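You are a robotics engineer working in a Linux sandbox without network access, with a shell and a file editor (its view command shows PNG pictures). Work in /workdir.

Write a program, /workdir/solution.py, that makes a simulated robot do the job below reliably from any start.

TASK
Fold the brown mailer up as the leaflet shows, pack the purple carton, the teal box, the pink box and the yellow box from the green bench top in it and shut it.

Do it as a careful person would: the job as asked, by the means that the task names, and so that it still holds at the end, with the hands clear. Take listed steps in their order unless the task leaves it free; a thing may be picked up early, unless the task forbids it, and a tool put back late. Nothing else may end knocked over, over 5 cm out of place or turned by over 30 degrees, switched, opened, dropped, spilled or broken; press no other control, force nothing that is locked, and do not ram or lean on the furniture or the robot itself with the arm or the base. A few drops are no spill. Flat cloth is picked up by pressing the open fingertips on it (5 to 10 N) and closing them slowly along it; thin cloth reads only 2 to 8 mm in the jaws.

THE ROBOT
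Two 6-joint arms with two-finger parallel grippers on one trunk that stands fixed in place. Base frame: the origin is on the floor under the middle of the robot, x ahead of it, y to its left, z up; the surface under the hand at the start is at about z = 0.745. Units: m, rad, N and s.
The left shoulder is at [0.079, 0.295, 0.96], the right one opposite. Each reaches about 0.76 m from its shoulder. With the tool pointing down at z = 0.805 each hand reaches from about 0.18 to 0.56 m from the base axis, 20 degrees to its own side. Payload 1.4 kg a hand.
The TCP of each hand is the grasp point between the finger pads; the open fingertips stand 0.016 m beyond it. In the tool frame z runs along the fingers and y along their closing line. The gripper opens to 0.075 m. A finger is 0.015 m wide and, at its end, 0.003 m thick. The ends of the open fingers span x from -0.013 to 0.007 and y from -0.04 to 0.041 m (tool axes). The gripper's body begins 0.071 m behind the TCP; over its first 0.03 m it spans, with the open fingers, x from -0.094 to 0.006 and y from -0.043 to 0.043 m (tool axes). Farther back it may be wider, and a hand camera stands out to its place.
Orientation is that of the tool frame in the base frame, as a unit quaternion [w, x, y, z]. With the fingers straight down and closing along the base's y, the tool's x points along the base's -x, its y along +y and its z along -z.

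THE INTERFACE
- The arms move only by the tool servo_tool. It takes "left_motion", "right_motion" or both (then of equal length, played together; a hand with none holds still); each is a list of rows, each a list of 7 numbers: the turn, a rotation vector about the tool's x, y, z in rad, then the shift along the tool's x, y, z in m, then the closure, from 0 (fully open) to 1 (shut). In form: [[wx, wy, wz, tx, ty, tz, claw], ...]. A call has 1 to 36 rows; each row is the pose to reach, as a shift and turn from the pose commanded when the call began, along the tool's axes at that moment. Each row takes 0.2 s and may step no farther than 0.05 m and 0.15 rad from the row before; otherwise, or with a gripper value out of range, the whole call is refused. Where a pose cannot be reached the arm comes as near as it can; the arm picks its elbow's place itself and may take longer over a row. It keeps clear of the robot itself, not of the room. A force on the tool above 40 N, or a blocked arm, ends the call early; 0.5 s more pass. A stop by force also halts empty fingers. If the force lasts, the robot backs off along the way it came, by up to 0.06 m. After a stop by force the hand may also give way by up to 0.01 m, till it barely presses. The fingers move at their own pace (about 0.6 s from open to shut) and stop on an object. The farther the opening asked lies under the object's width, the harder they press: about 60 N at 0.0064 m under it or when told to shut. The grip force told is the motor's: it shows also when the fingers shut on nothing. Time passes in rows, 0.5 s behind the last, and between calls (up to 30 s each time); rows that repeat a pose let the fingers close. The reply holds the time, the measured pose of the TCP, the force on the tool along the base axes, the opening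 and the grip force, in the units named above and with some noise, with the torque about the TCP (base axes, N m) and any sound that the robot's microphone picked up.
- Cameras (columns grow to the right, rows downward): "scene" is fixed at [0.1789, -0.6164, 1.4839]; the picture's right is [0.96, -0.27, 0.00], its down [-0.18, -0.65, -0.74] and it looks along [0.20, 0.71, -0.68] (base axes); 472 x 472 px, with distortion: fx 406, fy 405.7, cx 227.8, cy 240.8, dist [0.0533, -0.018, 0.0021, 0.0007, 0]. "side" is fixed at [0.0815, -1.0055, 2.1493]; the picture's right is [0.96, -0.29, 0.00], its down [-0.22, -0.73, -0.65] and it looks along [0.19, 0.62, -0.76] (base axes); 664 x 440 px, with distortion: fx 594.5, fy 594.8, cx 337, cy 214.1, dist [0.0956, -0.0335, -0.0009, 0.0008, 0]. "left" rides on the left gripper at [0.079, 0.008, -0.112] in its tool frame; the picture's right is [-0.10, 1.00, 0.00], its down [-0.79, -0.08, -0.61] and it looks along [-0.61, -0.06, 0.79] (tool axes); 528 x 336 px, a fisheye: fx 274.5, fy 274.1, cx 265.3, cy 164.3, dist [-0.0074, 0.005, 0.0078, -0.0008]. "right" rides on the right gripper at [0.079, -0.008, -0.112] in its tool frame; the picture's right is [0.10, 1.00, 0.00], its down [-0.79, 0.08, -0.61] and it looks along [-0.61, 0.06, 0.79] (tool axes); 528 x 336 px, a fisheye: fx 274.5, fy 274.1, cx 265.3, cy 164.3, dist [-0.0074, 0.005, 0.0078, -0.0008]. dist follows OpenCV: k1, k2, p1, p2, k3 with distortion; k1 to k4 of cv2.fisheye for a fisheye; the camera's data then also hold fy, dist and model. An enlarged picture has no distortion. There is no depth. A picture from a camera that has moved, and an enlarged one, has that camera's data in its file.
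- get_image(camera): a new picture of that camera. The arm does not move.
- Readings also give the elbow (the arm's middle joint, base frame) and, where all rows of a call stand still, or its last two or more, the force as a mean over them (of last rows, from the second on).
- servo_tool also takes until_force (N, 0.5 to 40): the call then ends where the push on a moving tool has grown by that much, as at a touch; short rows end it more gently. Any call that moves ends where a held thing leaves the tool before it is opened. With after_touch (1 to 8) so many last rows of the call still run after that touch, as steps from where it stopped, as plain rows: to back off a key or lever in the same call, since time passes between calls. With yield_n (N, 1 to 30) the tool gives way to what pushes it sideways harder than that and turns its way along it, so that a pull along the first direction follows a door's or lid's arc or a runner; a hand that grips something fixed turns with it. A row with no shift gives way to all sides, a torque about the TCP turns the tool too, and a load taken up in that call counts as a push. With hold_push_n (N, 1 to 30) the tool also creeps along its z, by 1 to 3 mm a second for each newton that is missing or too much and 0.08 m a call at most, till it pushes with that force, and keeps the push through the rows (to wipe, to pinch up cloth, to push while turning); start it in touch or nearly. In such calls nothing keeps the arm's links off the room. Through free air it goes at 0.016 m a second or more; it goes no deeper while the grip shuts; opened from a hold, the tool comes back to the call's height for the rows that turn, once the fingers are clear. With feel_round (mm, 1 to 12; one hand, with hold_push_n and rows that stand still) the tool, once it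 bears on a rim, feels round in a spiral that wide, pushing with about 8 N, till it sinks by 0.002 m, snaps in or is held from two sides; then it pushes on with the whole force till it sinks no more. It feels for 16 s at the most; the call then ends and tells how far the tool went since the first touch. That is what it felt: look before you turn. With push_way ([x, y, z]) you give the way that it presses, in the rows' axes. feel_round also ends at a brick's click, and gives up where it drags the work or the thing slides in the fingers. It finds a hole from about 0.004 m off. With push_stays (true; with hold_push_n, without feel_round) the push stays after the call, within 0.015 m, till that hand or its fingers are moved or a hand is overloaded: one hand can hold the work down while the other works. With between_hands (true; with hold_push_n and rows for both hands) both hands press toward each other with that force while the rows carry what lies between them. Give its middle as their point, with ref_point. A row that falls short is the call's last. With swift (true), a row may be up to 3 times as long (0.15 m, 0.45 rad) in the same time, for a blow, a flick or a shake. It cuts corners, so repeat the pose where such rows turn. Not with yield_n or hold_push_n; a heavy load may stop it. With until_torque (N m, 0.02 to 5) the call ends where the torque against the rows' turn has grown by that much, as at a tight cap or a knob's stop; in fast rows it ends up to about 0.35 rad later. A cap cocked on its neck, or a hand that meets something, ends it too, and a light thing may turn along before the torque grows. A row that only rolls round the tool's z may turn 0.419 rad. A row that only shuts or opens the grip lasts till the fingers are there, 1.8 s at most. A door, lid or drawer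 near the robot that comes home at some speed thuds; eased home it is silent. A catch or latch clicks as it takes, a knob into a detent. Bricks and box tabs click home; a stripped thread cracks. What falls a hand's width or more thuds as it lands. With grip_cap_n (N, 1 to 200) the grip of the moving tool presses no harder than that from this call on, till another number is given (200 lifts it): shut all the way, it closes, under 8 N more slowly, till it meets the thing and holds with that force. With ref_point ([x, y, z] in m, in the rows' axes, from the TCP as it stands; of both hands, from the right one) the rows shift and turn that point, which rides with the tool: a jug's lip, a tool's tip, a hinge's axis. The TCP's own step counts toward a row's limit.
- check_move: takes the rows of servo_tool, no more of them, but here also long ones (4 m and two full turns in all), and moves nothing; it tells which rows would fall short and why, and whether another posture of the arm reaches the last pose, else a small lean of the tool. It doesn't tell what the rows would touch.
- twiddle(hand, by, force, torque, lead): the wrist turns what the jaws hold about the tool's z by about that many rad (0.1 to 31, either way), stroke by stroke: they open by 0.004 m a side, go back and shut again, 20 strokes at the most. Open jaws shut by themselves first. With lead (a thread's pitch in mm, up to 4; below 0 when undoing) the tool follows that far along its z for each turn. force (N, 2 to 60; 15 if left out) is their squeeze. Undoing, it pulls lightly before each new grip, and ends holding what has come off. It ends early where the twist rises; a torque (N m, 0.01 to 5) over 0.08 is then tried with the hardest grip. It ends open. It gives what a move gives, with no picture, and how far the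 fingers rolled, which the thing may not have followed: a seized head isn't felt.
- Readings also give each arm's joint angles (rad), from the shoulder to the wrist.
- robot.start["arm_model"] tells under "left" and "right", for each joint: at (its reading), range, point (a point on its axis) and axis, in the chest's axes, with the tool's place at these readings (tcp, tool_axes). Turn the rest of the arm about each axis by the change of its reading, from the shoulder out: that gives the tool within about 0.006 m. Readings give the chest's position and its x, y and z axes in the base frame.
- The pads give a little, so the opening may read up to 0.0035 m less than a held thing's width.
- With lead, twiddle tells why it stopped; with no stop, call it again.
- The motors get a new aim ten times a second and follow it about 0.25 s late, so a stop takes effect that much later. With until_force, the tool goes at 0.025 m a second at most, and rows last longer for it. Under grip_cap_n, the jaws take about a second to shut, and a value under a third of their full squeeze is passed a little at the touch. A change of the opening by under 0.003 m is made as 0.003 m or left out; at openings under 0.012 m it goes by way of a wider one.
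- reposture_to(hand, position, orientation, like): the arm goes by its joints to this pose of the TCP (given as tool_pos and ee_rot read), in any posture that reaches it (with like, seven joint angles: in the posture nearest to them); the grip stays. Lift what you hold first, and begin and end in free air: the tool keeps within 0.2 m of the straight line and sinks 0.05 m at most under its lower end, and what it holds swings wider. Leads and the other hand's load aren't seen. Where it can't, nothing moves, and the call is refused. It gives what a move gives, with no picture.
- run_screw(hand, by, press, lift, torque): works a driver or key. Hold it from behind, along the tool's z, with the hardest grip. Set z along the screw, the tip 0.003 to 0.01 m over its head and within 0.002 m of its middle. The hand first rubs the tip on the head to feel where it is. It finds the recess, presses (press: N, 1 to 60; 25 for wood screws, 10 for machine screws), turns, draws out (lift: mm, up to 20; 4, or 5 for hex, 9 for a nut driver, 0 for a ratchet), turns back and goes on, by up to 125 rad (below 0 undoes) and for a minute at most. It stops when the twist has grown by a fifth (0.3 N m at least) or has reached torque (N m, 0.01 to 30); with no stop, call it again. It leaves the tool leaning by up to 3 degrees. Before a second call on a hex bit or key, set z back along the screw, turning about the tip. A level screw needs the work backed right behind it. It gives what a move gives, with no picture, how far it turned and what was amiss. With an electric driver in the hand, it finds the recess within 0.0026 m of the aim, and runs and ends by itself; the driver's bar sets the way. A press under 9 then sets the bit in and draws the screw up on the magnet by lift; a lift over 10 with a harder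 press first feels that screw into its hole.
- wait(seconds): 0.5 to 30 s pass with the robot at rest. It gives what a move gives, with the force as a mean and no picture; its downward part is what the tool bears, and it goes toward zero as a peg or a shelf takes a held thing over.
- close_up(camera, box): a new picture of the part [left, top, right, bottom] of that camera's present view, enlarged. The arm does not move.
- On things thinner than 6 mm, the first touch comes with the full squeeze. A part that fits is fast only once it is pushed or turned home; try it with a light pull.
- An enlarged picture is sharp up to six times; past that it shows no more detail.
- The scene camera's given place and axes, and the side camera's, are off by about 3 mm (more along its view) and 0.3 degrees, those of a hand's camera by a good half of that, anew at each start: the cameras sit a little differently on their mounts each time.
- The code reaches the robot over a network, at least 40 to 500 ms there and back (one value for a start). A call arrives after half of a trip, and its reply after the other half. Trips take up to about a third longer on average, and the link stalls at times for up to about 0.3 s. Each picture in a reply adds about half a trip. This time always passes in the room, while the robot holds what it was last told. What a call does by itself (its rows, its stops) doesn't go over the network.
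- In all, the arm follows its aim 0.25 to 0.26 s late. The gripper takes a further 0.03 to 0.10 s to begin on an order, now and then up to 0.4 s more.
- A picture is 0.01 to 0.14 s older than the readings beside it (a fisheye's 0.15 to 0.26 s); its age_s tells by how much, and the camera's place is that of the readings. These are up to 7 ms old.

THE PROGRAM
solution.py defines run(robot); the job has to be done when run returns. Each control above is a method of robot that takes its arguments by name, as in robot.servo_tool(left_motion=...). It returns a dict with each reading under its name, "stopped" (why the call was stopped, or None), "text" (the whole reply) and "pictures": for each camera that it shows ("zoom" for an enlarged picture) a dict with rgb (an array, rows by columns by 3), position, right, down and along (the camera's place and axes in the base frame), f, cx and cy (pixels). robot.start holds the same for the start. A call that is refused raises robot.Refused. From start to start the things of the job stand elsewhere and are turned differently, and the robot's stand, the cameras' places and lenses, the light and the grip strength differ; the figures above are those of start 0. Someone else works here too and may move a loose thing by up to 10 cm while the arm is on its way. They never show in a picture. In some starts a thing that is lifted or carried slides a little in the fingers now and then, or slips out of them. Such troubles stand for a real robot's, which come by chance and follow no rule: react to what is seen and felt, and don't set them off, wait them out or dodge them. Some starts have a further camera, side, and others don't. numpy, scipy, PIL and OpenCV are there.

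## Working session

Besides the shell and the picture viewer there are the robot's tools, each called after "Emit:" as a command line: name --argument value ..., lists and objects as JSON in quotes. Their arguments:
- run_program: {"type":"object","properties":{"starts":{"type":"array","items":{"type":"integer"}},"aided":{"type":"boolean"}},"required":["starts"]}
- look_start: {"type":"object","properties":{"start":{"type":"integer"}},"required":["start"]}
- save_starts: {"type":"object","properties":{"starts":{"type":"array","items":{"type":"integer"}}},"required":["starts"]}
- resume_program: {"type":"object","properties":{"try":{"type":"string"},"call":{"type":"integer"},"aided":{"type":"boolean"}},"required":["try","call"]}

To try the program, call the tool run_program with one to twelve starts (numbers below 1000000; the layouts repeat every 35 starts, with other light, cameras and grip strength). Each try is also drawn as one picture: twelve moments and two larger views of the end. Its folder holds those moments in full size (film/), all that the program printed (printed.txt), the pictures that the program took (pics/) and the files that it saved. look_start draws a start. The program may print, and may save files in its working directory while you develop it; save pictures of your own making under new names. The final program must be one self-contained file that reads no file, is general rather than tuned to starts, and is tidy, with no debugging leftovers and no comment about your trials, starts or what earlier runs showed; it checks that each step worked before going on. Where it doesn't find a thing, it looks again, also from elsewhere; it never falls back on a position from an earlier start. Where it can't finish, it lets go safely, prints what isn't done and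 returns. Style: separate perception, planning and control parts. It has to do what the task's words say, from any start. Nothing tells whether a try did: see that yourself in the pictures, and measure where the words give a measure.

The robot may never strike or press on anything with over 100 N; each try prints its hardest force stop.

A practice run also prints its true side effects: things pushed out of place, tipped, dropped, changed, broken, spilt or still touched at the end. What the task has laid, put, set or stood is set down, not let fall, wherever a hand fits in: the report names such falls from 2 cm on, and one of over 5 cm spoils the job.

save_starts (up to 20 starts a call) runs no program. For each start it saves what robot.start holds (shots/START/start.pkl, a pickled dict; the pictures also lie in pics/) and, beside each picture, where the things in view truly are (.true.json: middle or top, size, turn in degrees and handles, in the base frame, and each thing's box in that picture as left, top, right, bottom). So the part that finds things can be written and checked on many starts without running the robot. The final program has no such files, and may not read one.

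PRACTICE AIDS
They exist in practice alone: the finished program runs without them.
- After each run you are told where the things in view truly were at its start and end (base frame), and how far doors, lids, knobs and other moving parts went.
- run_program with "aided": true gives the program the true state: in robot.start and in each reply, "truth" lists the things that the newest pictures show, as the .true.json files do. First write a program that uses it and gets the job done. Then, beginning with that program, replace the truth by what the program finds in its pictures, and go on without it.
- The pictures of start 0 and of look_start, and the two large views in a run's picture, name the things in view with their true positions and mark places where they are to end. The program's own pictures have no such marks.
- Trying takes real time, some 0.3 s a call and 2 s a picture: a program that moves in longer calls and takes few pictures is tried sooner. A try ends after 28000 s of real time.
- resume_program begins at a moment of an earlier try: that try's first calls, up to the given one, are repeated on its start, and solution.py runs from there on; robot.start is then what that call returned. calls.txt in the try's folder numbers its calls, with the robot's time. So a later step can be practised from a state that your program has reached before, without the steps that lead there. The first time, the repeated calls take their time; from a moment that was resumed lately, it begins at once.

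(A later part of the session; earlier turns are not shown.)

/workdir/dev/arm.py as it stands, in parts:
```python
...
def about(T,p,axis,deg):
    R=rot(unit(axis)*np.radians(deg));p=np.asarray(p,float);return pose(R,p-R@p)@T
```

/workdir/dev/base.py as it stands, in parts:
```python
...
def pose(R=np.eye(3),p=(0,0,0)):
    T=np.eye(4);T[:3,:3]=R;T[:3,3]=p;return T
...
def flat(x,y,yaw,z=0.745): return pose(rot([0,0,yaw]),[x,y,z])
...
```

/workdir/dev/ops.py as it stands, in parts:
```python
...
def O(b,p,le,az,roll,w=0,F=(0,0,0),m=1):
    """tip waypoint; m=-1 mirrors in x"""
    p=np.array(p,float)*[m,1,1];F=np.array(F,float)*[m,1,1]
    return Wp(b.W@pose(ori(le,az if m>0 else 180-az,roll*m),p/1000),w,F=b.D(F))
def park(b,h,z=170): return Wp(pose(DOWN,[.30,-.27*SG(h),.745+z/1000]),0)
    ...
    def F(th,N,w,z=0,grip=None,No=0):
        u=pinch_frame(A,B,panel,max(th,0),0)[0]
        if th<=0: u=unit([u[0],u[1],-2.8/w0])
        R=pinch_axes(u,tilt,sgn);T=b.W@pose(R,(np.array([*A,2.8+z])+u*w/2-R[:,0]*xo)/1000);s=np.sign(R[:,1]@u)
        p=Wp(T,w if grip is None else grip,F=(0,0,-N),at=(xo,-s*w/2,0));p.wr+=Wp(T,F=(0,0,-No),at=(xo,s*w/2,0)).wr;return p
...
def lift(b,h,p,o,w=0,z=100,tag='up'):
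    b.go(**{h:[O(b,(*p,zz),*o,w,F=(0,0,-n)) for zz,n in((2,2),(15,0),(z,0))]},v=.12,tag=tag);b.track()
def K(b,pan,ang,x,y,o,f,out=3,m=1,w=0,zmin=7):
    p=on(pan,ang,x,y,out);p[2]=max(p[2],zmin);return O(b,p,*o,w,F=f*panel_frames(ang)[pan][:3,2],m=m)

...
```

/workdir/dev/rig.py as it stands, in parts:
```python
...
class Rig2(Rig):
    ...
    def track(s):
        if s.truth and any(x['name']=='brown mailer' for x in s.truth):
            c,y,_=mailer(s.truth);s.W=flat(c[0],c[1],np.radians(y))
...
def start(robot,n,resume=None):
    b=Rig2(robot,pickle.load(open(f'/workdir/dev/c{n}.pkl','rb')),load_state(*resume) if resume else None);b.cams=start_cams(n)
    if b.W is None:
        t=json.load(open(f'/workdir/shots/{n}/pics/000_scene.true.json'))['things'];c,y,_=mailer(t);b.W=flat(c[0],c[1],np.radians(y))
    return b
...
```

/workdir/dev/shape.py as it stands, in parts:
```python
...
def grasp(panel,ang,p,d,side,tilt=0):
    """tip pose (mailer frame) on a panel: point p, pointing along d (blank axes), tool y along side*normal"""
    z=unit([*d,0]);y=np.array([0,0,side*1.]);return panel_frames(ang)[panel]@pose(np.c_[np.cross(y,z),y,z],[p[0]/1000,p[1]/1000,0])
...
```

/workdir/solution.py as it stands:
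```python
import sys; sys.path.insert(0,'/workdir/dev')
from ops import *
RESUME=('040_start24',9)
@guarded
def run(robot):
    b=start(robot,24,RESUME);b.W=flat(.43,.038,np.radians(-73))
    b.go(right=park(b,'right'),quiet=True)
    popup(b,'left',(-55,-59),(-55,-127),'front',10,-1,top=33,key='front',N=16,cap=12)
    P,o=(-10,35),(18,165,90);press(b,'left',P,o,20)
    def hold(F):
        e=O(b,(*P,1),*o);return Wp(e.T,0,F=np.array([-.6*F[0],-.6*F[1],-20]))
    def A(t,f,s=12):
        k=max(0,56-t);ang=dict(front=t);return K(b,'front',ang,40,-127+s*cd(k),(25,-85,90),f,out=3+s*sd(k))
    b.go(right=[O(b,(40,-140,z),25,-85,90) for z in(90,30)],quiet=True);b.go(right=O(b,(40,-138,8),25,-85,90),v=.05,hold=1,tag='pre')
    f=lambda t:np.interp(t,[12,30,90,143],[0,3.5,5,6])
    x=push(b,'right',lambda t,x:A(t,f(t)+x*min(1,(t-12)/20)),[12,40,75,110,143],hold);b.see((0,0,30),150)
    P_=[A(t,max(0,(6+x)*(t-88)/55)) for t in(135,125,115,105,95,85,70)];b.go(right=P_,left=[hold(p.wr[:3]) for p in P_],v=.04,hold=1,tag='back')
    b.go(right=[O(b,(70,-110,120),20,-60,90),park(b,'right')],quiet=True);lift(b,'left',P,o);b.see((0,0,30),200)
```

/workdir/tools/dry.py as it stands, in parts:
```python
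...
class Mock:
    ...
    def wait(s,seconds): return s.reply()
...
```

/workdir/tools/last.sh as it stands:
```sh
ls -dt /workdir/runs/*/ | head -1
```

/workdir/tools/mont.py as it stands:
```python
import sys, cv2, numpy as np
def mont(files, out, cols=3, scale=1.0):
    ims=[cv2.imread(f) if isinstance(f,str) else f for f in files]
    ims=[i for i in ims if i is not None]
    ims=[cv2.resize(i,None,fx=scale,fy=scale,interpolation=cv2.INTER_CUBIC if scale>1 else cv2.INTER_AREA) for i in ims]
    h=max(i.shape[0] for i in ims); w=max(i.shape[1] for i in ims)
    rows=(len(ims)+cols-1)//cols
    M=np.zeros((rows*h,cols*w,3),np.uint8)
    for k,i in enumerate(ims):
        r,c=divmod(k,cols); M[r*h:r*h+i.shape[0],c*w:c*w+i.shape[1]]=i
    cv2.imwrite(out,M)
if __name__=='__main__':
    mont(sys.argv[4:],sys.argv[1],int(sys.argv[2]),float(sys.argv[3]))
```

```bash
cd /workdir; cat dev/base.py dev/arm.py dev/model.py dev/shape.py; cat tools/d.sh tools/show.sh
```

```text
import numpy as np, cv2, json, pickle, time
from scipy.spatial.transform import Rotation as Ro
np.set_printoptions(precision=4,suppress=True,linewidth=160)
def unit(v):
    v=np.asarray(v,float); return v/(np.linalg.norm(v)+1e-12)
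def rot(v): return Ro.from_rotvec(v).as_matrix()
def rvec(R): return Ro.from_matrix(R).as_rotvec()
def pose(R=np.eye(3),p=(0,0,0)):
    T=np.eye(4);T[:3,:3]=R;T[:3,3]=p;return T
def inv(T): return pose(T[:3,:3].T,-T[:3,:3].T@T[:3,3])
def tf(T,P): return np.asarray(P,float)@T[:3,:3].T+T[:3,3]
def flat(x,y,yaw,z=0.745): return pose(rot([0,0,yaw]),[x,y,z])
def frame(z,x):
    z=unit(z);x=np.asarray(x,float);x=unit(x-z*(x@z));return np.c_[x,np.cross(z,x),z]
def read_pose(r,h):
    w=r[h+'_ee_rot'];return pose(Ro.from_quat([*w[1:],w[0]]).as_matrix(),r[h+'_tool_pos'])
def interp(A,B,s):
    return pose(A[:3,:3]@rot(s*rvec(A[:3,:3].T@B[:3,:3])),A[:3,3]*(1-s)+B[:3,3]*s)
J=[0,1,3,4,5,6]
class Kin:
    def __init__(s,m,chest=(0,0,0.96)):
        s.P=np.array(m['point'])[J]+chest;s.A=np.array([unit(a) for a in np.array(m['axis'])[J]])
        s.q0=np.array(m['at'])[J];s.rng=np.array(m['range'])[J]
        u,_,v=np.linalg.svd(np.array(m['tool_axes']).T)
        s.T0=pose(u@v,np.array(m['tcp'])+chest)
    def chain(s,q):
        T=np.eye(4);P=[];A=[]
        for i in range(6):
            P.append(T[:3,:3]@s.P[i]+T[:3,3]);A.append(T[:3,:3]@s.A[i])
            R=cv2.Rodrigues(s.A[i]*(q[i]-s.q0[i]))[0];T=T@pose(R,s.P[i]-R@s.P[i])
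        return T@s.T0,np.array(P),np.array(A)
    def fk(s,q): return s.chain(q)[0]
    def jac(s,q):
        T,P,A=s.chain(q);return T,np.r_[np.cross(A,T[:3,3]-P).T,A.T]
    def ik(s,T,q,n=40):
        q=np.array(q,float);W=np.array([1,1,1,.2,.2,.2])
        for _ in range(n):
            F,Jm=s.jac(q);e=np.r_[T[:3,3]-F[:3,3],cv2.Rodrigues(T[:3,:3]@F[:3,:3].T)[0].ravel()]*W
            if np.linalg.norm(e)<2e-5:break
            Jm=Jm*W[:,None];d=np.linalg.solve(Jm.T@Jm+1e-4*np.eye(6),Jm.T@e)
            q=np.clip(q+d*min(1,.4/np.abs(d).max()),s.rng[:,0],s.rng[:,1])
        return q,np.linalg.norm(e)
class Cam:
    def __init__(s,p):
        s.rgb=p.get('rgb');s.f=p['f'];s.fy=p.get('fy',s.f);s.cx=p['cx'];s.cy=p['cy']
        s.dist=np.array(p.get('dist',[0]*5),float);s.model=p.get('model','radial')
        u,_,v=np.linalg.svd(np.c_[p['right'],p['down'],p['along']]);s.T=pose(u@v,p['position'])
    def proj(s,P,T=None):
        c=tf(inv(s.T if T is None else T),P);c=np.atleast_2d(c);k=s.dist
        if s.model=='fisheye':
            r=np.hypot(c[:,0],c[:,1])+1e-12;t=np.arctan2(r,c[:,2]);t2=t*t
            d=t*(1+t2*(k[0]+t2*(k[1]+t2*(k[2]+t2*k[3]))))/r;x,y=c[:,0]*d,c[:,1]*d
        else:
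            z=np.maximum(c[:,2],1e-3);a,b=c[:,0]/z,c[:,1]/z;r2=np.minimum(a*a+b*b,2);g=1+r2*(k[0]+r2*(k[1]+r2*k[4]))
            x=a*g+2*k[2]*a*b+k[3]*(r2+2*a*a);y=b*g+k[2]*(r2+2*b*b)+2*k[3]*a*b
        return np.c_[s.f*x+s.cx,s.fy*y+s.cy]
def load_cam(f):
    p=json.load(open(f.replace('.png','.json')));p['rgb']=cv2.imread(f)[:,:,::-1].copy();return Cam(p)
H=('left','right')
class Bot:
    def __init__(s,robot,state=None):
        s.r=robot;s.last=robot.start
        s.model=pickle.load(open('/workdir/shots/0/start.pkl','rb'))['arm_model']
        s.kin={h:Kin(s.model[h]) for h in H}
        s.C={h:read_pose(s.last,h) for h in H};s.g={h:(1.0 if s.last[h+'_grip_width']<0.02 else 0.0) for h in H}
        s.n=0
    def M(s,h): return read_pose(s.last,h)
    def q(s,h): return np.array(s.last[h+'_joint angles'])[J]
    def rows(s,paths,v,w):
        n=max(len(p) for p in paths.values());out={h:[] for h in paths};cur={h:(s.C[h],s.g[h]) for h in paths}
        for i in range(n):
            nxt={}
            for h,p in paths.items():
                e=p[min(i,len(p)-1)];nxt[h]=e if isinstance(e,tuple) else (e,cur[h][1])
            k=1
            for h in paths:
                D=inv(cur[h][0])@nxt[h][0];k=max(k,int(np.ceil(max(np.linalg.norm(D[:3,3])/(v*.2),np.linalg.norm(rvec(D[:3,:3]))/(w*.2))-1e-9)))
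            for j in range(1,k+1):
                for h in paths: out[h].append((interp(cur[h][0],nxt[h][0],j/k),nxt[h][1]))
            cur=nxt
        return out
    def go(s,v=0.2,w=0.7,tag='',**kw):
        paths={h:kw.pop(h) for h in H if h in kw}
        paths={h:(p if isinstance(p,list) else [p]) for h,p in paths.items()}
        R=s.rows(paths,v,w);n=len(next(iter(R.values())))
        for a in range(0,n,36):
            args={}
            for h in R:
                Ci=inv(s.C[h]);args[h+'_motion']=[[*rvec((Ci@T)[:3,:3]).tolist(),*(Ci@T)[:3,3].tolist(),float(g)] for T,g in R[h][a:a+36]]
            r=s.r.servo_tool(**args,**kw);s.last=r;s.n+=1
            for h in R:
                s.C[h],s.g[h]=R[h][min(a+36,n)-1]
            if r['stopped']:
                for h in R: s.C[h]=s.M(h)
                break
        s.log(tag,list(R))
        return r
    def log(s,tag,hs=H):
        r=s.last
        for h in hs:
            M=s.M(h);print(f"#{s.n} t={r['t']} {tag} {h} M={M[:3,3]*1000} C-M={np.round((s.C[h]-M)[:3,3]*1000,1)} dR={np.round(np.degrees(rvec(s.C[h][:3,:3]@M[:3,:3].T)),1)} F={r[h+'_wrist_force']} w={r[h+'_grip_width']} q={np.round(s.q(h),2)}",r['stopped'] or '',[ (k,v) for k,v in r.items() if 'sound' in k or 'click' in k] or '')
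    def pic(s,c):
        r=s.r.get_image(camera=c);s.n+=1;s.truth=r.get('truth');return Cam(r['pictures'][c])
    def zoom(s,c,P,rad,cam=None):
        cam=cam or s.cams[c];u=cam.proj(np.array([P]))[0];d=np.linalg.norm(cam.T[:3,3]-P);k=cam.f*rad/d
        hh,ww=cam.rgb.shape[:2];k=min(k,hh/2-1);u=np.clip(u,k,[ww-k,hh-k])
        r=s.r.close_up(camera=c,box=[int(u[0]-k),int(u[1]-k),int(u[0]+k),int(u[1]+k)]);s.n+=1;s.truth=r.get('truth');return Cam(r['pictures']['zoom'])
def start_cams(n):
    st=pickle.load(open(f'/workdir/shots/{n}/start.pkl','rb'));return {c:Cam(p) for c,p in st['pictures'].items()}
def angles(truth):
    return {t['name'].replace('brown mailer ',''):t['now'] for t in truth if 'now' in t}
def mailer(truth):
    t=[t for t in truth if t['name']=='brown mailer'][0];return t['centre'],t['yaw'],t['tilt']
from model import *
from scipy.optimize import least_squares
FRIC_P=np.array([8,23,15,22,18,20])*1e-3
FRIC_N=np.array([6,29,20,27,20,20])*1e-3
TIP=np.array([-0.001,0,0.016])
QMID=np.array([.5,.5,1.6,.8,1.57,0])
def grav(T,P,A):
    pts=[(P[1]+P[2])/2,(P[2]+P[3])/2,P[4],tf(T,[-.044,0,-.1])];tau=np.zeros(6)
    for p,mm,f in zip(pts,[1.4,1.0,.7,.9],[1,2,3,5]):
        d=p-P[:f+1];tau[:f+1]+=-9.81*mm*(A[:f+1,0]*d[:,1]-A[:f+1,1]*d[:,0])
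    return tau
# calibration vector: offsets 6, sag 3, play 1, base 6, mount 6
PRIOR=np.r_[.02,.03,.03,.08,.03,.04, .05,.08,.1, .003, .01,.01,.006,.005,.005,.01, .002,.002,.003,.003,.003,.003]
def true_pose(kin,p,q,way=0):
    g=grav(*kin.chain(q));d=p[:6]-p[9]*np.asarray(way,float);d[1:4]+=p[6:9]*(g[1:4]-[8,5,.8])*.01
    return pose(rot(p[13:16]),p[10:13]+[.3,0,.8]-rot(p[13:16])@[.3,0,.8])@kin.fk(q+d)
def calibrate(kin,data):
    def f(x,show=False):
        out=[]
        for q,way,Tt in data:
            P=true_pose(kin,x,q,way)@pose(rot(x[19:22]),x[16:19]);out.append(np.r_[(P-Tt)[:3,3]*1000,rvec(P[:3,:3]@Tt[:3,:3].T)*200]/.5)
        return np.array(out)*.5 if show else np.r_[np.ravel(out),x/PRIOR]
    x=least_squares(f,np.zeros(22)).x
    return x,f(x,True)
class Rig(Bot):
    def __init__(s,robot,cal,state=None):
        super().__init__(robot);s.cal=cal;s.way={h:np.zeros(6) for h in H};s.out=open('log.txt','w')
        s.qd={h:s.q(h) for h in H};s.states={}
        if state: s.C,s.g,s.qd,s.way,s.n=[state[k] for k in ('C','g','qd','way','n')]
        s.qc={h:s.kin[h].ik(s.C[h],s.q(h))[0] for h in H}
    def say(s,*a): print(*a,file=s.out,flush=True)
    def true(s,h,q=None): return true_pose(s.kin[h],s.cal[h],s.q(h) if q is None else q,s.way[h])
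    def tip(s,h): return s.true(h)@pose(p=TIP)
    def aim(s,h): return true_pose(s.kin[h],s.cal[h],s.qd[h])@pose(p=TIP)
    def solve(s,h,T,q):
        T=T@pose(p=-TIP);k=s.kin[h]
        for _ in range(3):
            q,e=k.ik(T@inv(true_pose(k,s.cal[h],q))@k.fk(q),q)
        return q,e
    def move(s,v=0.15,w=0.6,tag='',ff=1.0,hold=0,**kw):
        """fingertip paths in true coordinates"""
        paths={h:kw.pop(h) for h in H if h in kw};paths={h:(p if isinstance(p,list) else [p]) for h,p in paths.items()}
        C=s.C;s.C={h:s.aim(h) for h in H};R=s.rows(paths,v,w);s.C=C
        out={};qs={}
        for h in R:
            q=s.qd[h];way=s.way[h].copy();out[h]=[];qs[h]=[];worst=0;ref=q.copy()
            for T,g in R[h]:
                qn,e=s.solve(h,T,q);worst=max(worst,e);d=qn-ref;mv=np.abs(d)>.0015;way[mv]=np.sign(d[mv]);ref[mv]=qn[mv];q=qn
                qc=q+ff*way*(np.where(way>0,FRIC_P,FRIC_N)+s.cal[h][9]);out[h].append((s.kin[h].fk(qc),g));qs[h].append((q,way.copy()))
            out[h]+=[out[h][-1]]*hold;qs[h]+=[qs[h][-1]]*hold
            if worst>1e-3: s.say('!! reach',tag,h,round(worst,4),np.round(q,2))
        o2={h:[] for h in out};q2={h:[] for h in out};cur=dict(s.C)
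        for i in range(len(next(iter(out.values())))):
            D=[inv(cur[h])@out[h][i][0] for h in out];k=int(max(max(np.linalg.norm(d[:3,3])/.049,np.linalg.norm(rvec(d[:3,:3]))/.148) for d in D))+1
            for h in out:
                o2[h]+=[(interp(cur[h],out[h][i][0],j/k),out[h][i][1]) for j in range(1,k+1)];q2[h]+=[qs[h][i]]*k;cur[h]=out[h][i][0]
        out,qs=o2,q2
        n=len(next(iter(out.values())))
        for a in range(0,n,36):
            args={}
            for h in out:
                Ci=inv(s.C[h]);args[h+'_motion']=[[*rvec((Ci@T)[:3,:3]).tolist(),*(Ci@T)[:3,3].tolist(),float(g)] for T,g in out[h][a:a+36]]
            r=s.r.servo_tool(**args,**kw);s.last=r;s.n+=1
            for h in out:
                s.C[h],s.g[h]=out[h][min(a+36,n)-1];s.qd[h],s.way[h]=qs[h][min(a+36,n)-1]
            if r['stopped']:
                for h in out: s.C[h]=s.M(h);s.qd[h]=s.q(h)
                s.say(r['stopped'])
                break
        s.log(tag,list(out));return r
    def save(s):
        s.states[s.n]=pickle.loads(pickle.dumps({k:getattr(s,k) for k in ('C','g','qd','way','n')}));pickle.dump(s.states,open('states.pkl','wb'))
    def log(s,tag,hs=H):
        r=s.last;Wi=inv(s.W);s.save()
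        s.raw=getattr(s,'raw',[]);s.raw+=[(h,s.q(h),s.kin[h].ik(s.C[h],s.q(h))[0],np.r_[r[h+'_wrist_force'],r.get(h+'_wrist_torque',[0,0,0])]) for h in H];pickle.dump(s.raw,open('raw.pkl','wb'))
        for h in hs:
            T=Wi@s.tip(h);A=Wi@s.aim(h)
            s.say(f"#{s.n} t={r['t']} {tag} {h[0]} tip={np.round(T[:3,3]*1000,1)} err={np.round((T-A)[:3,3]*1000,1)} dR={np.round(np.degrees(rvec(T[:3,:3]@A[:3,:3].T)),1)} F={np.round(Wi[:3,:3]@r[h+'_wrist_force'],1)} w={r[h+'_grip_width']}",*[l for l in r['text'].split('\n') if not l.startswith(('t:','left_','right_','left joints','right joints','chest')) and l not in (r['stopped'] or '') and not l.startswith('stops so far')])
        if r.get('truth'): s.say('     ',brief(r['truth']))
    def see(s,tag='',P=(0,0,.02),rad=.2,c='scene'):
        cam=s.zoom(c,tf(s.W,P),rad);s.save()
        if s.truth: s.say(f'  pic {s.n}',tag,mailer(s.truth),{k.replace('right ','R').replace('left ','L').replace(' wall',''):v for k,v in angles(s.truth).items() if abs(v)>.5})
        return cam
    def P(s,p,z=(0,0,-1),x=(0,-1,0)):
        return s.W@pose(frame(z,x),np.array(p)/1000)
def load_state(run,n): return pickle.load(open(f'/workdir/runs/{run}/states.pkl','rb'))[n]
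def sd(a): return np.sin(np.radians(a))
def cd(a): return np.cos(np.radians(a))
DOWN=frame([0,0,-1],[-1,0,0])
def auto_cal(b,n=8):
    views=[(.00,.15,.90,0,0,0),(.10,.14,.84,-.5,-.3,1.4),(-.02,.17,.83,-.6,0,1.5),(.06,.12,.83,0,-.5,.7),(-.03,.13,.85,0,0,-.1),(.08,.18,.88,-.3,-.6,0),(.0,.19,.82,.15,-.1,1.2),(.04,.12,.86,-.7,-.2,.6)]
    data={h:[] for h in H};c=b.W[:3,3];cx=np.clip(c[0],.36,.42);cy=np.clip(c[1],-.05,.08)
    for dx,dy,z,rx,ry,rz in views[:n]:
        T={h:(pose(rot([rx*sg,ry,0])@rot([0,0,-sg*rz])@DOWN,[cx+dx,cy+sg*dy,z]),1) for h,sg in(('left',1),('right',-1))}
        b.move(**T,hold=1,v=.2,w=.7,tag='cal')
        for h in H:
            cam=b.pic(h);Tc,k,res=fit_flat(cam,b.W);Tt=Tc@inv(cam.T)@b.M(h);b.say(h,k,round(res,2))
            if k>60 and res<.5: data[h].append((b.q(h),b.way[h].copy(),Tt))
    cal={}
    for h in H:
        cal[h],o=calibrate(b.kin[h],data[h]);b.say(np.round(cal[h]*1000,1),o.std(0))
    pickle.dump(data,open('caldata.pkl','wb'));pickle.dump(cal,open('cal.pkl','wb'));b.cal=cal;b.save()

def begin(robot,start,W,resume=None):
    b=Rig(robot,pickle.load(open(f'/workdir/dev/c{start}.pkl','rb')),load_state(*resume) if resume else None);b.cams=start_cams(start);b.W=flat(W[0],W[1],np.radians(W[2]));return b
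def off(T,x=0,y=0,z=0): return T@pose(p=np.array([x,y,z])/1000)
def G(w): return 1-w/75
def hz(b,h,box=(150,60,380,290),tag=''):
    r=b.r.close_up(camera=h,box=list(box));b.n+=1;b.truth=r.get('truth');b.save()
    if b.truth: b.say(f'  pic {b.n}',tag,mailer(b.truth),{k.replace('right ','R').replace('left ','L').replace(' wall',''):v for k,v in angles(b.truth).items() if abs(v)>.15})

def brief(t):
    c,y,tl=mailer(t) if any(x['name']=='brown mailer' for x in t) else ('','','')
    return f"{c} {y} {tl} "+' '.join(f"{k.replace('right ','R').replace('left ','L').replace(' wall','').replace(' ','_')}={v}" for k,v in sorted(angles(t).items()) if abs(v)>.5)

def about(T,p,axis,deg):
    R=rot(unit(axis)*np.radians(deg));p=np.asarray(p,float);return pose(R,p-R@p)@T
from base import *
HALF=0.0014
def _mir(p): return [(-x,y) for x,y in p[::-1]]
_ear=[(95,62.4),(146,62.4),(150,66.4),(150,109.3),(125.3,123.2),(95,125.6)]
RIGHT={
 'front_ear':('front',[(x,-y) for x,y in _ear[::-1]],95),
 'back_ear':('back',_ear,95),
 'outer':('base',[(98.2,-59),(104,-60.4),(166.2,-60.4),(166.2,60.4),(104,60.4),(98.2,59)],98.2),
 'top':('outer',[(166.2,-56.3),(173.2,-56.1),(173.2,56.1),(166.2,56.3)],166.2),
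 'inner':('top',[(173.2,-56.1),(239.5,-53.4),(239.5,-43),(242.4,-41),(242.4,-21.5),(239.5,-19.5),(239.5,19.5),(242.4,21.5),(242.4,41),(239.5,43),(239.5,53.4),(173.2,56.1)],173.2),
 'wing':('lid',[(87.4,130),(96,131),(107,135.5),(117,142.5),(127,152),(137,164),(146.2,178.5),(146.2,215),(87.4,235.5)],87.4)}
PANELS={
 'base':(None,[(-98.2,-59),(98.2,-59),(98.2,59),(-98.2,59)],None),
 'front':('base',[(-95,-127),(-11,-127),(-9.5,-121.5),(-5.5,-117.5),(0,-116),(5.5,-117.5),(9.5,-121.5),(11,-127),(95,-127),(95,-59),(-95,-59)],((0,-59),(-1,0))),
 'back':('base',[(-95,59),(95,59),(95,127),(-95,127)],((0,59),(1,0))),
 'lid':('back',[(-87.4,127),(87.4,127),(87.4,242),(-87.4,242)],((0,127),(1,0))),
 'tuck':('lid',[(-82.6,242),(82.6,242),(82.6,283),(81,291),(76.5,298),(70,302.3),(62,304),(-62,304),(-70,302.3),(-76.5,298),(-81,291),(-82.6,283)],((0,242),(1,0)))}
for n,(par,poly,x) in RIGHT.items():
    for s,side in((1,'R'),(-1,'L')):
        PANELS[n+side]=(par+side if par in RIGHT else par,poly if s>0 else _mir(poly),((s*x,0),(0,-s)))
def panel_frames(ang):
    F={}
    for n,(par,poly,hinge) in PANELS.items():
        if par is None: F[n]=pose(p=[0,0,HALF]);continue
        p=np.array([*hinge[0],0])/1000;R=cv2.Rodrigues(np.array([*hinge[1],0.])*np.radians(ang.get(n,0)))[0]
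        F[n]=F[par]@pose(R,p-R@p)
    return F
def outline(step=5):
    out={}
    polys={n:np.array(v[1],np.float32) for n,v in PANELS.items()}
    for n,poly in polys.items():
        P=[];N=[]
        for a,b in zip(poly,np.roll(poly,-1,0)):
            L=np.linalg.norm(b-a);k=int(round(L/step));d=(b-a)/L;nr=np.array([d[1],-d[0]])
            if L<4: continue
            for i in range(k):
                p=a+(b-a)*(i+.5)/k
                if any(cv2.pointPolygonTest(o,tuple(map(float,p+nr*.7)),False)>0 for m,o in polys.items() if m!=n): continue
                P.append([*p,0]);N.append([*nr,0])
        if P: out[n]=(np.array(P)/1000,np.array(N))
    return out
OUT=outline()
def chroma(rgb):
    f=rgb.astype(np.float32);return (f[...,0]-f[...,1])/(f[...,0]+f[...,1]+20)
def sample(img,uv):
    return cv2.remap(img,uv[...,0].astype(np.float32),uv[...,1].astype(np.float32),cv2.INTER_LINEAR,borderMode=cv2.BORDER_CONSTANT,borderValue=float('nan'))
def fit_flat(cam,W,T=None,ranges=(40,30,20,12,8,5,4,3)):
    """camera pose against the flat blank at W"""
    T=cam.T.copy() if T is None else T.copy();ch=cv2.GaussianBlur(chroma(cam.rgb),(0,0),.8)
    P=tf(W,np.vstack([v[0] for v in OUT.values()])+[0,0,HALF]);N=np.vstack([v[1] for v in OUT.values()])@W[:3,:3].T
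    for r in ranges:
        Q=P+np.outer(np.where(((T[:3,3]-P)*N).sum(1)>0,-1,1),[0,0,HALF])
        u=cam.proj(Q,T);t=cam.proj(Q+np.cross([0,0,1],N)*1e-3,T)-u;n=np.c_[t[:,1],-t[:,0]];n/=np.linalg.norm(n,axis=1)[:,None]
        n*=np.sign((n*(cam.proj(Q+N*1e-3,T)-u)).sum(1))[:,None]
        s=np.arange(-r-3,r+3.1,.5);v=sample(ch,u[:,None]+n[:,None]*s[None,:,None])
        g=v[:,:-6]-v[:,6:];g=np.nan_to_num(g)
        g[(v[:,:-6]<0.02)|(v[:,6:]>-0.03)]=0
        sc=s[3:-3];j=np.argmax(g*(1-.3*np.abs(sc)/r),1);gm=g[np.arange(len(j)),j];ok=gm>.08
        wgt=np.clip(g-gm[:,None]*.5,0,None)*(np.abs(sc[None]-sc[j][:,None])<3);d=(wgt*sc).sum(1)/(wgt.sum(1)+1e-9)
        Jm=[]
        for k in range(6):
            e=np.zeros(6);e[k]=1e-4;Jm.append(((cam.proj(Q,T@pose(rot(e[3:]),e[:3]))-u)*n).sum(1)/1e-4)
        Jm=np.array(Jm).T[ok];d=d[ok];x=np.zeros(6)
        for it in range(6):
            res=d-Jm@x;w=1/(1+(res/(r*.25 if it else r))**2)
            pr=np.diag([1/.01**2]*3+[1/.05**2]*3)*(r*r if r>8 else .1)
            x=np.linalg.solve(Jm.T@(Jm*w[:,None])+pr,Jm.T@(w*d))
        T=T@pose(rot(x[3:]),x[:3])
    return T,int(ok.sum()),float(np.median(np.abs(res)))
def draw(cam,W,ang={},T=None,scale=1,img=None,col=(0,0,255)):
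    im=cv2.resize(cam.rgb[:,:,::-1],None,fx=scale,fy=scale,interpolation=cv2.INTER_CUBIC) if img is None else img
    F=panel_frames(ang)
    for n,(P,N) in OUT.items():
        for u in cam.proj(tf(W@F[n],P),T):
            if np.abs(u).max()<5000: cv2.circle(im,tuple(int(v) for v in (u+.5)*scale),1,col,-1)
    return im
from rig import *
def _grid(poly,step=3):
    poly=np.array(poly,np.float32);lo,hi=poly.min(0),poly.max(0)
    P=[(x,y) for x in np.arange(lo[0]+1,hi[0],step*2) for y in np.arange(lo[1]+1,hi[1],step*2) if cv2.pointPolygonTest(poly,(float(x),float(y)),False)>0]
    for a,b in zip(poly,np.roll(poly,-1,0)):
        k=int(np.linalg.norm(b-a)/step)+1;P+=[a+(b-a)*i/k for i in range(k)]
    return np.c_[np.array(P),np.zeros(len(P))]
GRID={n:_grid(v[1]) for n,v in PANELS.items()}
def hand_sdf(p,w):
    """p in the tip frame (mm); distances to fingers, body, camera"""
    x,y,d=p[:,0],np.abs(p[:,1])-w/2,-p[:,2]
    t=np.interp(d,[0,28,70,87],[2.5,7,25,25]);fl=np.interp(d,[0,8,87],[6,8,88])
    fing=np.max([-d,d-87,x-7,(-x-fl)*.73,-y,(y-t)*.95],0)
    body=np.max([87-d,d-117,x-8,-x-95,np.abs(p[:,1])-50],0)
    mot=np.max([110-d,d-200,np.hypot(x+44,p[:,1])-36],0)
    stick=np.sqrt((x-np.clip(x,0,90))**2+p[:,1]**2+(d-128)**2)-np.interp(x,[55,75],[8,20])
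    return fing,np.minimum(np.minimum(body,mot),stick)
CORN=np.array([[x,y,-d] for x in(8,-95) for y in(-50,50) for d in(87,117)]+[[90+a,c,-128+e] for a,c,e in 20*np.r_[np.eye(3),-np.eye(3)]])
def gaps(T,w,ang):
    """T tip pose in the mailer frame (m) -> {panel: (finger gap, body gap)}, lowest point of body"""
    F=panel_frames(ang);Ti=inv(T);out={}
    for n,P in GRID.items():
        f,b=hand_sdf(tf(Ti@F[n],P/1000)*1000,w);out[n]=(f.min()-1.4,b.min()-1.4)
    low=tf(T,np.vstack([CORN,[[-88,s*(w/2+25),-87] for s in(1,-1)]])/1000)[:,2].min()*1000
    return out,low
def grasp(panel,ang,p,d,side,tilt=0):
    """tip pose (mailer frame) on a panel: point p, pointing along d (blank axes), tool y along side*normal"""
    z=unit([*d,0]);y=np.array([0,0,side*1.]);return panel_frames(ang)[panel]@pose(np.c_[np.cross(y,z),y,z],[p[0]/1000,p[1]/1000,0])
MODEL=pickle.load(open('/workdir/shots/0/start.pkl','rb'))['arm_model'];KIN={h:Kin(MODEL[h]) for h in H}
def reach(h,Ts,w=10,q=None):
    """joint margin, trunk gap, lowest link, joint path"""
    k=KIN[h];qs=[];m=9;bd=999;lo=999
    for i,T in enumerate(Ts):
        T=T@pose(p=-TIP)
        if q is None:
            best=None
            for s6 in(0,1.4,-1.4):
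                qq,e=k.ik(T,QMID+[0,0,0,0,0,s6],50)
                if e<1e-3: best=qq;break
            if best is None: return -1,0,0,[]
            q=best
        q,e=k.ik(T,q,30)
        if e>1e-3: return -1+i/len(Ts)*.9,0,0,qs
        qs.append(q);m=min(m,(q-k.rng[:,0]-[0,0,.45,0,0,0]).min(),(k.rng[:,1]-q).min());bd=min(bd,body_gap(k,q,w/1000));p,r=hull(k,q,0);lo=min(lo,(p[:18,2]-r[:18]+.01).min()*1000-745)
    return m,bd,lo,qs
cd /workdir; python3 tools/dry.py "$@" 2>&1 | tail -${N:-8} | cut -c1-200 | uniq
cd /workdir; rm -f v/a.png; R=$(sh tools/last.sh); cat $R/log.txt; python3 tools/mont.py v/a.png ${1:-4} ${2:-0.8} $(ls $R/pics/*${3:-zoom}.png | grep -v /000_)
```

```bash
cd /workdir; sed -i 's/P,o=(-10,35),(18,165,90)/P,o=(-25,32),(20,150,90)/' solution.py; sed -i "s/'front',ang,40,/'front',ang,48,/; s/(40,-140,z)/(48,-140,z)/; s/(40,-138,8)/(48,-138,8)/" solution.py; N=14 sh tools/d.sh 24; cat tools/dry.py
```

```text
#30 up l(-25 32 100) e(0 -0 0) r(-0 0 0) F(-0.0 0.0 0.1) R(0 0 0) w0.0 

import sys,os,runpy; sys.path.insert(0,'/workdir/dev')
from arm import *
class Mock:
    class Refused(Exception): pass
    def __init__(s,n,state=None):
        s.start=pickle.load(open(f'/workdir/shots/{n}/start.pkl','rb'));s.kin={h:Kin(s.start['arm_model'][h]) for h in H}
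        s.C={h:read_pose(s.start,h) for h in H};s.q={h:np.array(s.start[h+'_joint angles'])[J] for h in H};s.t=0;s.w={h:.075 for h in H};s.pics=s.start['pictures']
        if state:
            s.C=dict(state['C']);s.q=dict(state['qd']);s.start=s.reply()
    def reply(s):
        r={'stopped':None,'text':'','t':round(s.t,1)}
        for h in H:
            T=s.kin[h].fk(s.q[h]);w=Ro.from_matrix(T[:3,:3]).as_quat()
            r.update({h+'_tool_pos':T[:3,3],h+'_ee_rot':[w[3],*w[:3]],h+'_wrist_force':[0,0,0],h+'_grip_force':0,h+'_grip_width':s.w[h],h+'_joint angles':np.insert(s.q[h],2,0)})
        return r
    def servo_tool(s,**kw):
        for h in H:
            if h+'_motion' not in kw: continue
            rows=kw[h+'_motion'];assert 1<=len(rows)<=36;C=s.C[h]
            for r in rows:
                T=C@pose(rot(r[:3]),r[3:6]);D=inv(s.C[h])@T;assert np.linalg.norm(D[:3,3])<=.05 and np.linalg.norm(rvec(D[:3,:3]))<=.15
                s.C[h]=T;q,_=s.kin[h].ik(T,s.q[h]);s.q[h]=np.clip(s.q[h],q-FRIC_P,q+FRIC_N);s.w[h]=.075*(1-r[6])
        s.t+=len(rows)*.2+.7
        return s.reply()
    def wait(s,seconds): return s.reply()
    def close_up(s,**k): return {'pictures':{'zoom':s.pics['scene']}}
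    def get_image(s,camera): return {'pictures':{camera:s.pics[camera]}}
if __name__=='__main__':
    os.makedirs('/tmp/dry',exist_ok=True);os.chdir('/tmp/dry')
    m=runpy.run_path('/workdir/solution.py')
    st=load_state(*m['RESUME']) if m.get('RESUME') else None
    m['run'](Mock(int(sys.argv[1]),st))
    L=open('log.txt').read().split('\n');print('\n'.join([l for l in L if '!!' in l or len(sys.argv)>2]+L[-2:]))
```

Emit:
resume_program --try "040_start24" --call 9 --aided true

```text
start 24: the program ran to its end; ended at 81 s after 22 calls; force stops 0; side effects: none; picture: runs/042_start24/film.png
truly, at the start (base frame, m): brown mailer middle [0.458, -0.006, 0.746], turned -87.0 degrees; purple carton middle [0.341, -0.218, 0.759], turned -82.0 degrees; brown mailer inside top [0.462, -0.006, 0.748], turned -87.0 degrees; teal box middle [0.63, -0.205, 0.753], turned -29.0 degrees; pink box middle [0.526, 0.39, 0.753], turned -1.0 degrees; yellow box middle [0.625, 0.235, 0.753], turned 108.0 degrees; brown mailer right front ear middle [0.373, -0.132, 0.746], turned to -0.0 degrees (shut 90.0, open 0.0); brown mailer front wall middle [0.366, -0.011, 0.746], turned to 0.0 degrees (shut 90.0, open 0.0); brown mailer right outer wall middle [0.465, -0.139, 0.746], turned to -0.0 degrees (shut 90.0, open 0.0); brown mailer right wall top middle [0.467, -0.176, 0.746], turned to 0.0 degrees (shut 90.0, open 0.0); brown mailer left front ear middle [0.36, 0.11, 0.746], turned to -0.0 degrees (shut 90.0, open 0.0); brown mailer right inner wall middle [0.469, -0.213, 0.746], turned to 0.0 degrees (shut 90.0, open 0.0); brown mailer left outer wall middle [0.451, 0.126, 0.746], turned to -0.0 degrees (shut 90.0, open 0.0); brown mailer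 right back ear middle [0.556, -0.123, 0.746], turned to 0.0 degrees (shut 90.0, open 0.0); brown mailer back wall middle [0.551, -0.001, 0.746], turned to -0.0 degrees (shut 90.0, open 0.0); brown mailer left inner wall middle [0.447, 0.2, 0.746], turned to 0.0 degrees (shut 90.0, open 0.0)
truly, at the end (base frame, m): brown mailer middle [0.429, 0.038, 0.747], turned -73.0 degrees; purple carton middle [0.341, -0.218, 0.759], turned -82.0 degrees; brown mailer inside top [0.432, 0.039, 0.748], turned -73.0 degrees; teal box middle [0.63, -0.205, 0.753], turned -29.0 degrees; pink box middle [0.526, 0.39, 0.753], turned -1.0 degrees; yellow box middle [0.62, 0.254, 0.753], turned 79.0 degrees; brown mailer back wall middle [0.518, 0.065, 0.747], turned to 0.0 degrees (shut 90.0, open 0.0); brown mailer front wall middle [0.363, 0.017, 0.779], turned to 74.1 degrees (shut 90.0, open 0.0); brown mailer left outer wall middle [0.389, 0.164, 0.747], turned to 0.0 degrees (shut 90.0, open 0.0); brown mailer left back ear middle [0.48, 0.181, 0.747], turned to 0.1 degrees (shut 90.0, open 0.0); brown mailer left front ear middle [0.327, 0.133, 0.778], turned to -0.9 degrees (shut 90.0, open 0.0); brown mailer left wall top middle [0.378, 0.2, 0.747], turned to 0.4 degrees (shut 90.0, open 0.0); brown mailer lid middle [0.605, 0.092, 0.747], turned to -0.0 degrees (shut 90.0, open 0.0); brown mailer right back ear middle [0.552, -0.051, 0.747], turned to 0.1 degrees (shut 90.0, open 0.0); brown mailer right front ear middle [0.399, -0.098, 0.778], turned to -0.9 degrees (shut 90.0, open 0.0); brown mailer right outer wall middle [0.468, -0.089, 0.747], turned to 0.0 degrees (shut 90.0, open 0.0)
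truly, parts that move: brown mailer right front ear turns from 90 (shut) to 0 (open) degrees: -0 at the start, -6.9 to 0.1 on the way, -0.9 at the end; brown mailer front wall turns from 90 (shut) to 0 (open) degrees: 0 at the start, 0 to 138.4 on the way, 74.1 at the end; brown mailer right outer wall turns from 90 (shut) to 0 (open) degrees: -0 at the start, -0 to 0.2 on the way, 0 at the end; brown mailer right wall top turns from 90 (shut) to 0 (open) degrees: 0 at the start, 0 to 0.3 on the way, 0.3 at the end; brown mailer left front ear turns from 90 (shut) to 0 (open) degrees: -0 at the start, -6.9 to 0.2 on the way, -0.9 at the end; brown mailer right inner wall turns from 90 (shut) to 0 (open) degrees: 0 at the start, 0 to 0 on the way, -0 at the end; brown mailer left outer wall turns from 90 (shut) to 0 (open) degrees: -0 at the start, -0 to 0.1 on the way, 0 at the end; brown mailer right back ear turns from 90 (shut) to 0 (open) degrees: 0 at the start, 0 to 0.1 on the way, 0.1 at the end
```

```bash
cd /workdir; sh tools/show.sh 2 1
```

```text
#18 pop front tilt 10 N 16 cap 12 bump 7 L 68.0 w 66.7 63.8 g 11.1 11.9 ang 0.2 35.0 12.3
#20 hold l(-23 31 3) e(2 -1 2) r(-1 -1 1) F(-0.7 -0.0 -21.4) R(2 2 23) w0.0 | [0.429, 0.038, 0.746] -73.0 0 front=12.3
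!! body pre right 0
#22 pre r(51 -137 9) e(3 1 1) r(0 -0 0) F(-0.4 -0.6 0.3) R(-2 -1 4) w0.0 
#23 push 40 x0.0 r(52 -117 31) e(4 -10 -1) r(-2 -1 -0) F(-0.3 6.0 0.6) R(-0 -7 -5) w0.0 | [0.429, 0.038, 0.746] -73.0 0 front=29.8
#24 push 75 x0.7 r(50 -75 61) e(2 3 7) r(1 -0 -0) F(-0.7 5.9 0.7) R(5 -10 2) w0.0 | [0.429, 0.037, 0.746] -73.0 0 front=77.0
#25 push 110 x0.2 r(48 -37 59) e(0 7 3) r(1 0 -0) F(-0.2 3.7 -0.7) R(4 -10 2) w0.0 | [0.429, 0.037, 0.746] -73.0 0 front=112.3
#26 push 143 x-1.3 r(47 -14 43) e(-1 3 4) r(1 0 0) F(0.2 2.5 -4.0) R(3 -10 7) w0.0 | [0.429, 0.037, 0.746] -73.0 0 front=138.1 Lfront_ear=-5.9 Rfront_ear=-5.9
#28 back l(-21 30 3) e(4 -2 2) r(-1 -2 1) F(-0.8 -0.2 -22.5) R(1 2 24) w0.0 r(48 -82 55) e(-0 -0 2) r(0 0 -0) F(0.1 0.4 -0.5) R(-3 5 -1) w0.0 | [0.429, 0.037, 0.746] -73.0 0 front=74.2 Lfront_ear=-0.9 Rfront_ear=-0.9
#30 up l(-21 33 102) e(4 1 2) r(-1 -2 1) F(-0.4 -0.6 -2.9) R(2 -0 -4) w0.0 | [0.429, 0.038, 0.747] -73.0 0 front=74.1 Lfront_ear=-0.9 Rfront_ear=-0.9
```

View /workdir/v/a.png

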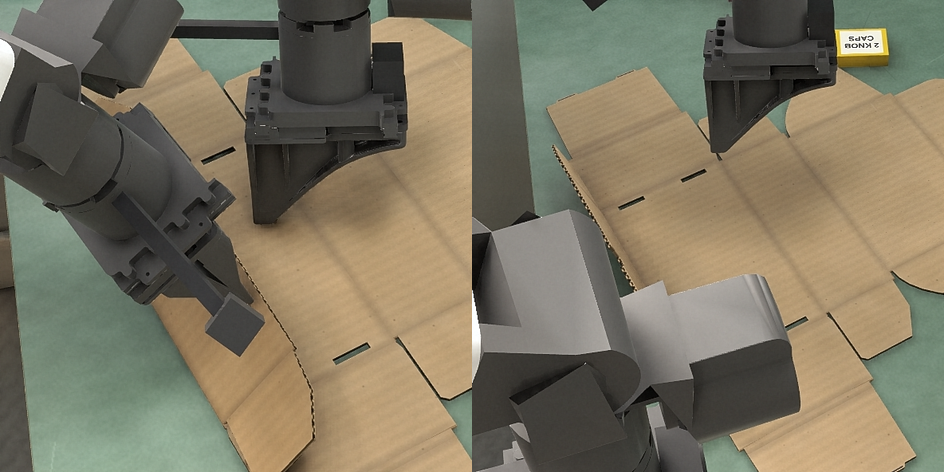

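```bash
cd /workdir; grep -l "88.5" runs/*/log.txt; for r in $(grep -l "=88.5" runs/*/log.txt | head -1); do echo $r; cut -c1-60,100-260 $r | tail -16; tail -22 $(dirname $r)/calls.txt | cut -c1-100; done; tail -12 runs/042_start24/calls.txt | cut -c1-100
```

```text
runs/032_start24/log.txt
runs/032_start24/log.txt
#32 near l(-23 -44 53) e(-3 -1 -1) r(-0 0 0) F(0.7 0.1 -0.9)7] -85.0 0 front=126.6 Rback_ear=0.7 Router=0.6
#33 on l(-19 -31 45) e(1 -1 1) r(-0 -0 -1) F(0.1 3.2 -3.0) R -86.0 0 front=126.9 Rback_ear=0.7
#34 off r(131 -57 88) e(1 3 -0) r(1 0 0) F(-0.3 -0.3 -0.9) R] -96.0 0 front=104.2 Rback_ear=0.7 Rfront_ear=-1.2
#35  r(200 -60 149) e(0 0 -1) r(0 0 1) F(0.1 -0.3 1.4) R(0 -6.0 0 front=103.1 Rfront_ear=-1.2
#36 150 l(-19 -9 28) e(1 6 -2) r(2 0 -1) F(-0.9 0.7 -1.4) R( -97.0 0 front=119.0 Rfront_ear=-1.2
#37 176 l(-18 -39 22) e(2 -31 14) r(-6 -1 -2) F(0.9 4.7 -11.0.746] -98.0 0 front=139.3 Lfront_ear=-5.6 Rfront_ear=-5.7
#39 140 l(-23 -45 25) e(-3 -23 -13) r(-5 1 -0) F(-0.1 4.4 -1746] -99.0 0 front=130.7 Lfront_ear=-1.4 Rfront_ear=-1.4
#40 110 l(-20 -45 46) e(-0 -1 -5) r(-0 0 0) F(-0.5 0.6 1.1) ] -99.0 0 front=116.1 Lfront_ear=-1.4 Rfront_ear=-1.4
#41 70 l(-20 -79 49) e(0 1 -1) r(-0 0 1) F(0.2 0.2 -0.7) R(29.0 0 front=88.5 Lfront_ear=-1.4 Rfront_ear=-1.4
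#42 130 l(-17 -21 46) e(3 7 3) r(2 -0 -1) F(-0.5 1.9 -1.8) R] -98.0 0 front=133.5 Lfront_ear=-1.4 Rfront_ear=-1.4
#43 176 l(-20 -15 38) e(-0 -7 30) r(-2 -1 -1) F(3.1 4.2 -15.0.746] -98.0 0 front=143.7 Lfront_ear=-12.8 Rback_ear=0.7 Rfront_ear=-12.8
#44 held l(-19 -9 29) e(1 -2 21) r(-1 -1 -1) F(2.4 3.1 -13.9746] -98.0 0 front=153.4 Lfront_ear=-45.5 Rback_ear=0.6 Rfront_ear=-45.5
#46 140 l(-20 -16 31) e(-0 5 -6) r(1 0 1) F(-0.4 1.0 -0.9) R -98.0 0 front=147.7 Lfront_ear=-43.9 Rback_ear=0.6 Rfront_ear=-43.9
#47 110 l(-22 -40 46) e(-2 4 -5) r(1 0 1) F(-0.3 -0.1 1.3) R-98.0 0 front=119.3 Lfront_ear=-42.4 Rfront_ear=-42.4
#48 70 l(-21 -80 45) e(-1 -0 -4) r(-0 0 1) F(-0.2 -0.2 1.1) ] -98.0 0 front=96.8 Lfront_ear=-42.4 Rfront_ear=-42.4
#49 rest l(-20 -80 45) e(-0 -1 -4) r(-0 0 0) F(-0.4 -0.3 1.4
29 103.2 s servo_tool
30 107.4 s servo_tool
31 113.1 s servo_tool
32 116.2 s servo_tool
33 118.2 s servo_tool
34 121.8 s servo_tool
35 125.6 s servo_tool
36 129.9 s servo_tool
37 134.0 s servo_tool
38 134.5 s close_up
39 137.4 s servo_tool
40 140.2 s servo_tool
41 142.9 s servo_tool
42 147.2 s servo_tool
43 150.0 s servo_tool
44 158.2 s servo_tool
45 179.1 s wait
46 181.9 s servo_tool
47 184.7 s servo_tool
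48 187.5 s servo_tool
49 195.7 s servo_tool
50 196.2 s close_up
20 51.2 s servo_tool
21 55.7 s servo_tool
22 57.5 s servo_tool
23 59.9 s servo_tool
24 62.2 s servo_tool
25 64.4 s servo_tool
26 66.7 s servo_tool
27 67.1 s close_up
28 71.2 s servo_tool
29 77.4 s servo_tool
30 80.3 s servo_tool
31 80.8 s close_up
```

```bash
cd /workdir; cat >> dev/ops.py <<'E'
def wall_grip(a,x=45,depth=22,pan='front',side=1):
    return grasp(pan,{pan:a},(x,(-127+depth)*(1 if pan=='front' else -1)),(0,1 if pan=='front' else -1),side)
def tilted(W,pitch=0,roll=0,dz=0):
    return pose(p=[0,0,dz/1000])@W@about(about(np.eye(4),[0,-.059,0],[1,0,0],pitch),[.24*np.sign(roll),0,0],[0,1,0],roll)
E
cat > solution.py <<'E'
import sys; sys.path.insert(0,'/workdir/dev')
from ops import *
RESUME=('042_start24',26)
@guarded
def run(robot):
    b=start(robot,24,RESUME)
    P,o=(-25,32),(20,150,90);x=-1.3
    def hold(F):
        e=O(b,(*P,1),*o);return Wp(e.T,0,F=np.array([-.6*F[0],-.6*F[1],-20]))
    def A(t,f,s=12):
        k=max(0,56-t);ang=dict(front=t);return K(b,'front',ang,48,-127+s*cd(k),(25,-85,90),f,out=3+s*sd(k))
    for i in range(2):
        b.last=robot.wait(seconds=12);b.n+=1;b.truth=b.last.get('truth');b.log('wait',['right'])
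    P_=[A(t,max(0,(6+x)*(t-88)/55)) for t in(135,125,115,105,95,85,70)];b.go(right=P_,left=[hold(p.wr[:3]) for p in P_],v=.04,hold=1,tag='back')
    b.go(right=[O(b,(70,-110,120),20,-60,90)],quiet=True);lift(b,'left',P,o);b.go(left=park(b,'left'),quiet=True)
    a=b.ang().get('front',80);g=wall_grip(a)
    if g[0,0]<0: g=wall_grip(a,side=-1)
    b.go(right=[Wp(off(b.W@g,z=-z),40) for z in(50,30,0)],hold=1,tag='over');b.go(right=Wp(b.W@g,0),hold=4,tag='grip');b.track()
    W1=flat(.40,.04,np.radians(-70));b.go(right=Wp(tilted(W1,dz=2)@g,0),v=.06,hold=1,tag='move')
    for p in(8,16): b.go(right=Wp(tilted(W1,pitch=p,dz=1)@g,0),w=.3,hold=1,tag=f'pitch{p}')
    b.see((0,60,30),260)
    b.go(right=Wp(tilted(W1,dz=1)@g,0),w=.3,hold=1,tag='flat')
    b.go(right=Wp(tilted(W1,roll=6)@g,0),w=.3,hold=1,tag='roll');b.see((0,60,30),260)
    b.go(right=Wp(tilted(W1)@g,0),w=.3,hold=1,tag='flat')
E
N=14 sh tools/d.sh 24
```

```text
#42 flat r(38 -92 47) e(0 -0 -0) r(-0 -0 -0) F(-0.0 -0.0 0.0) R(0 0 0) w0.0 
```

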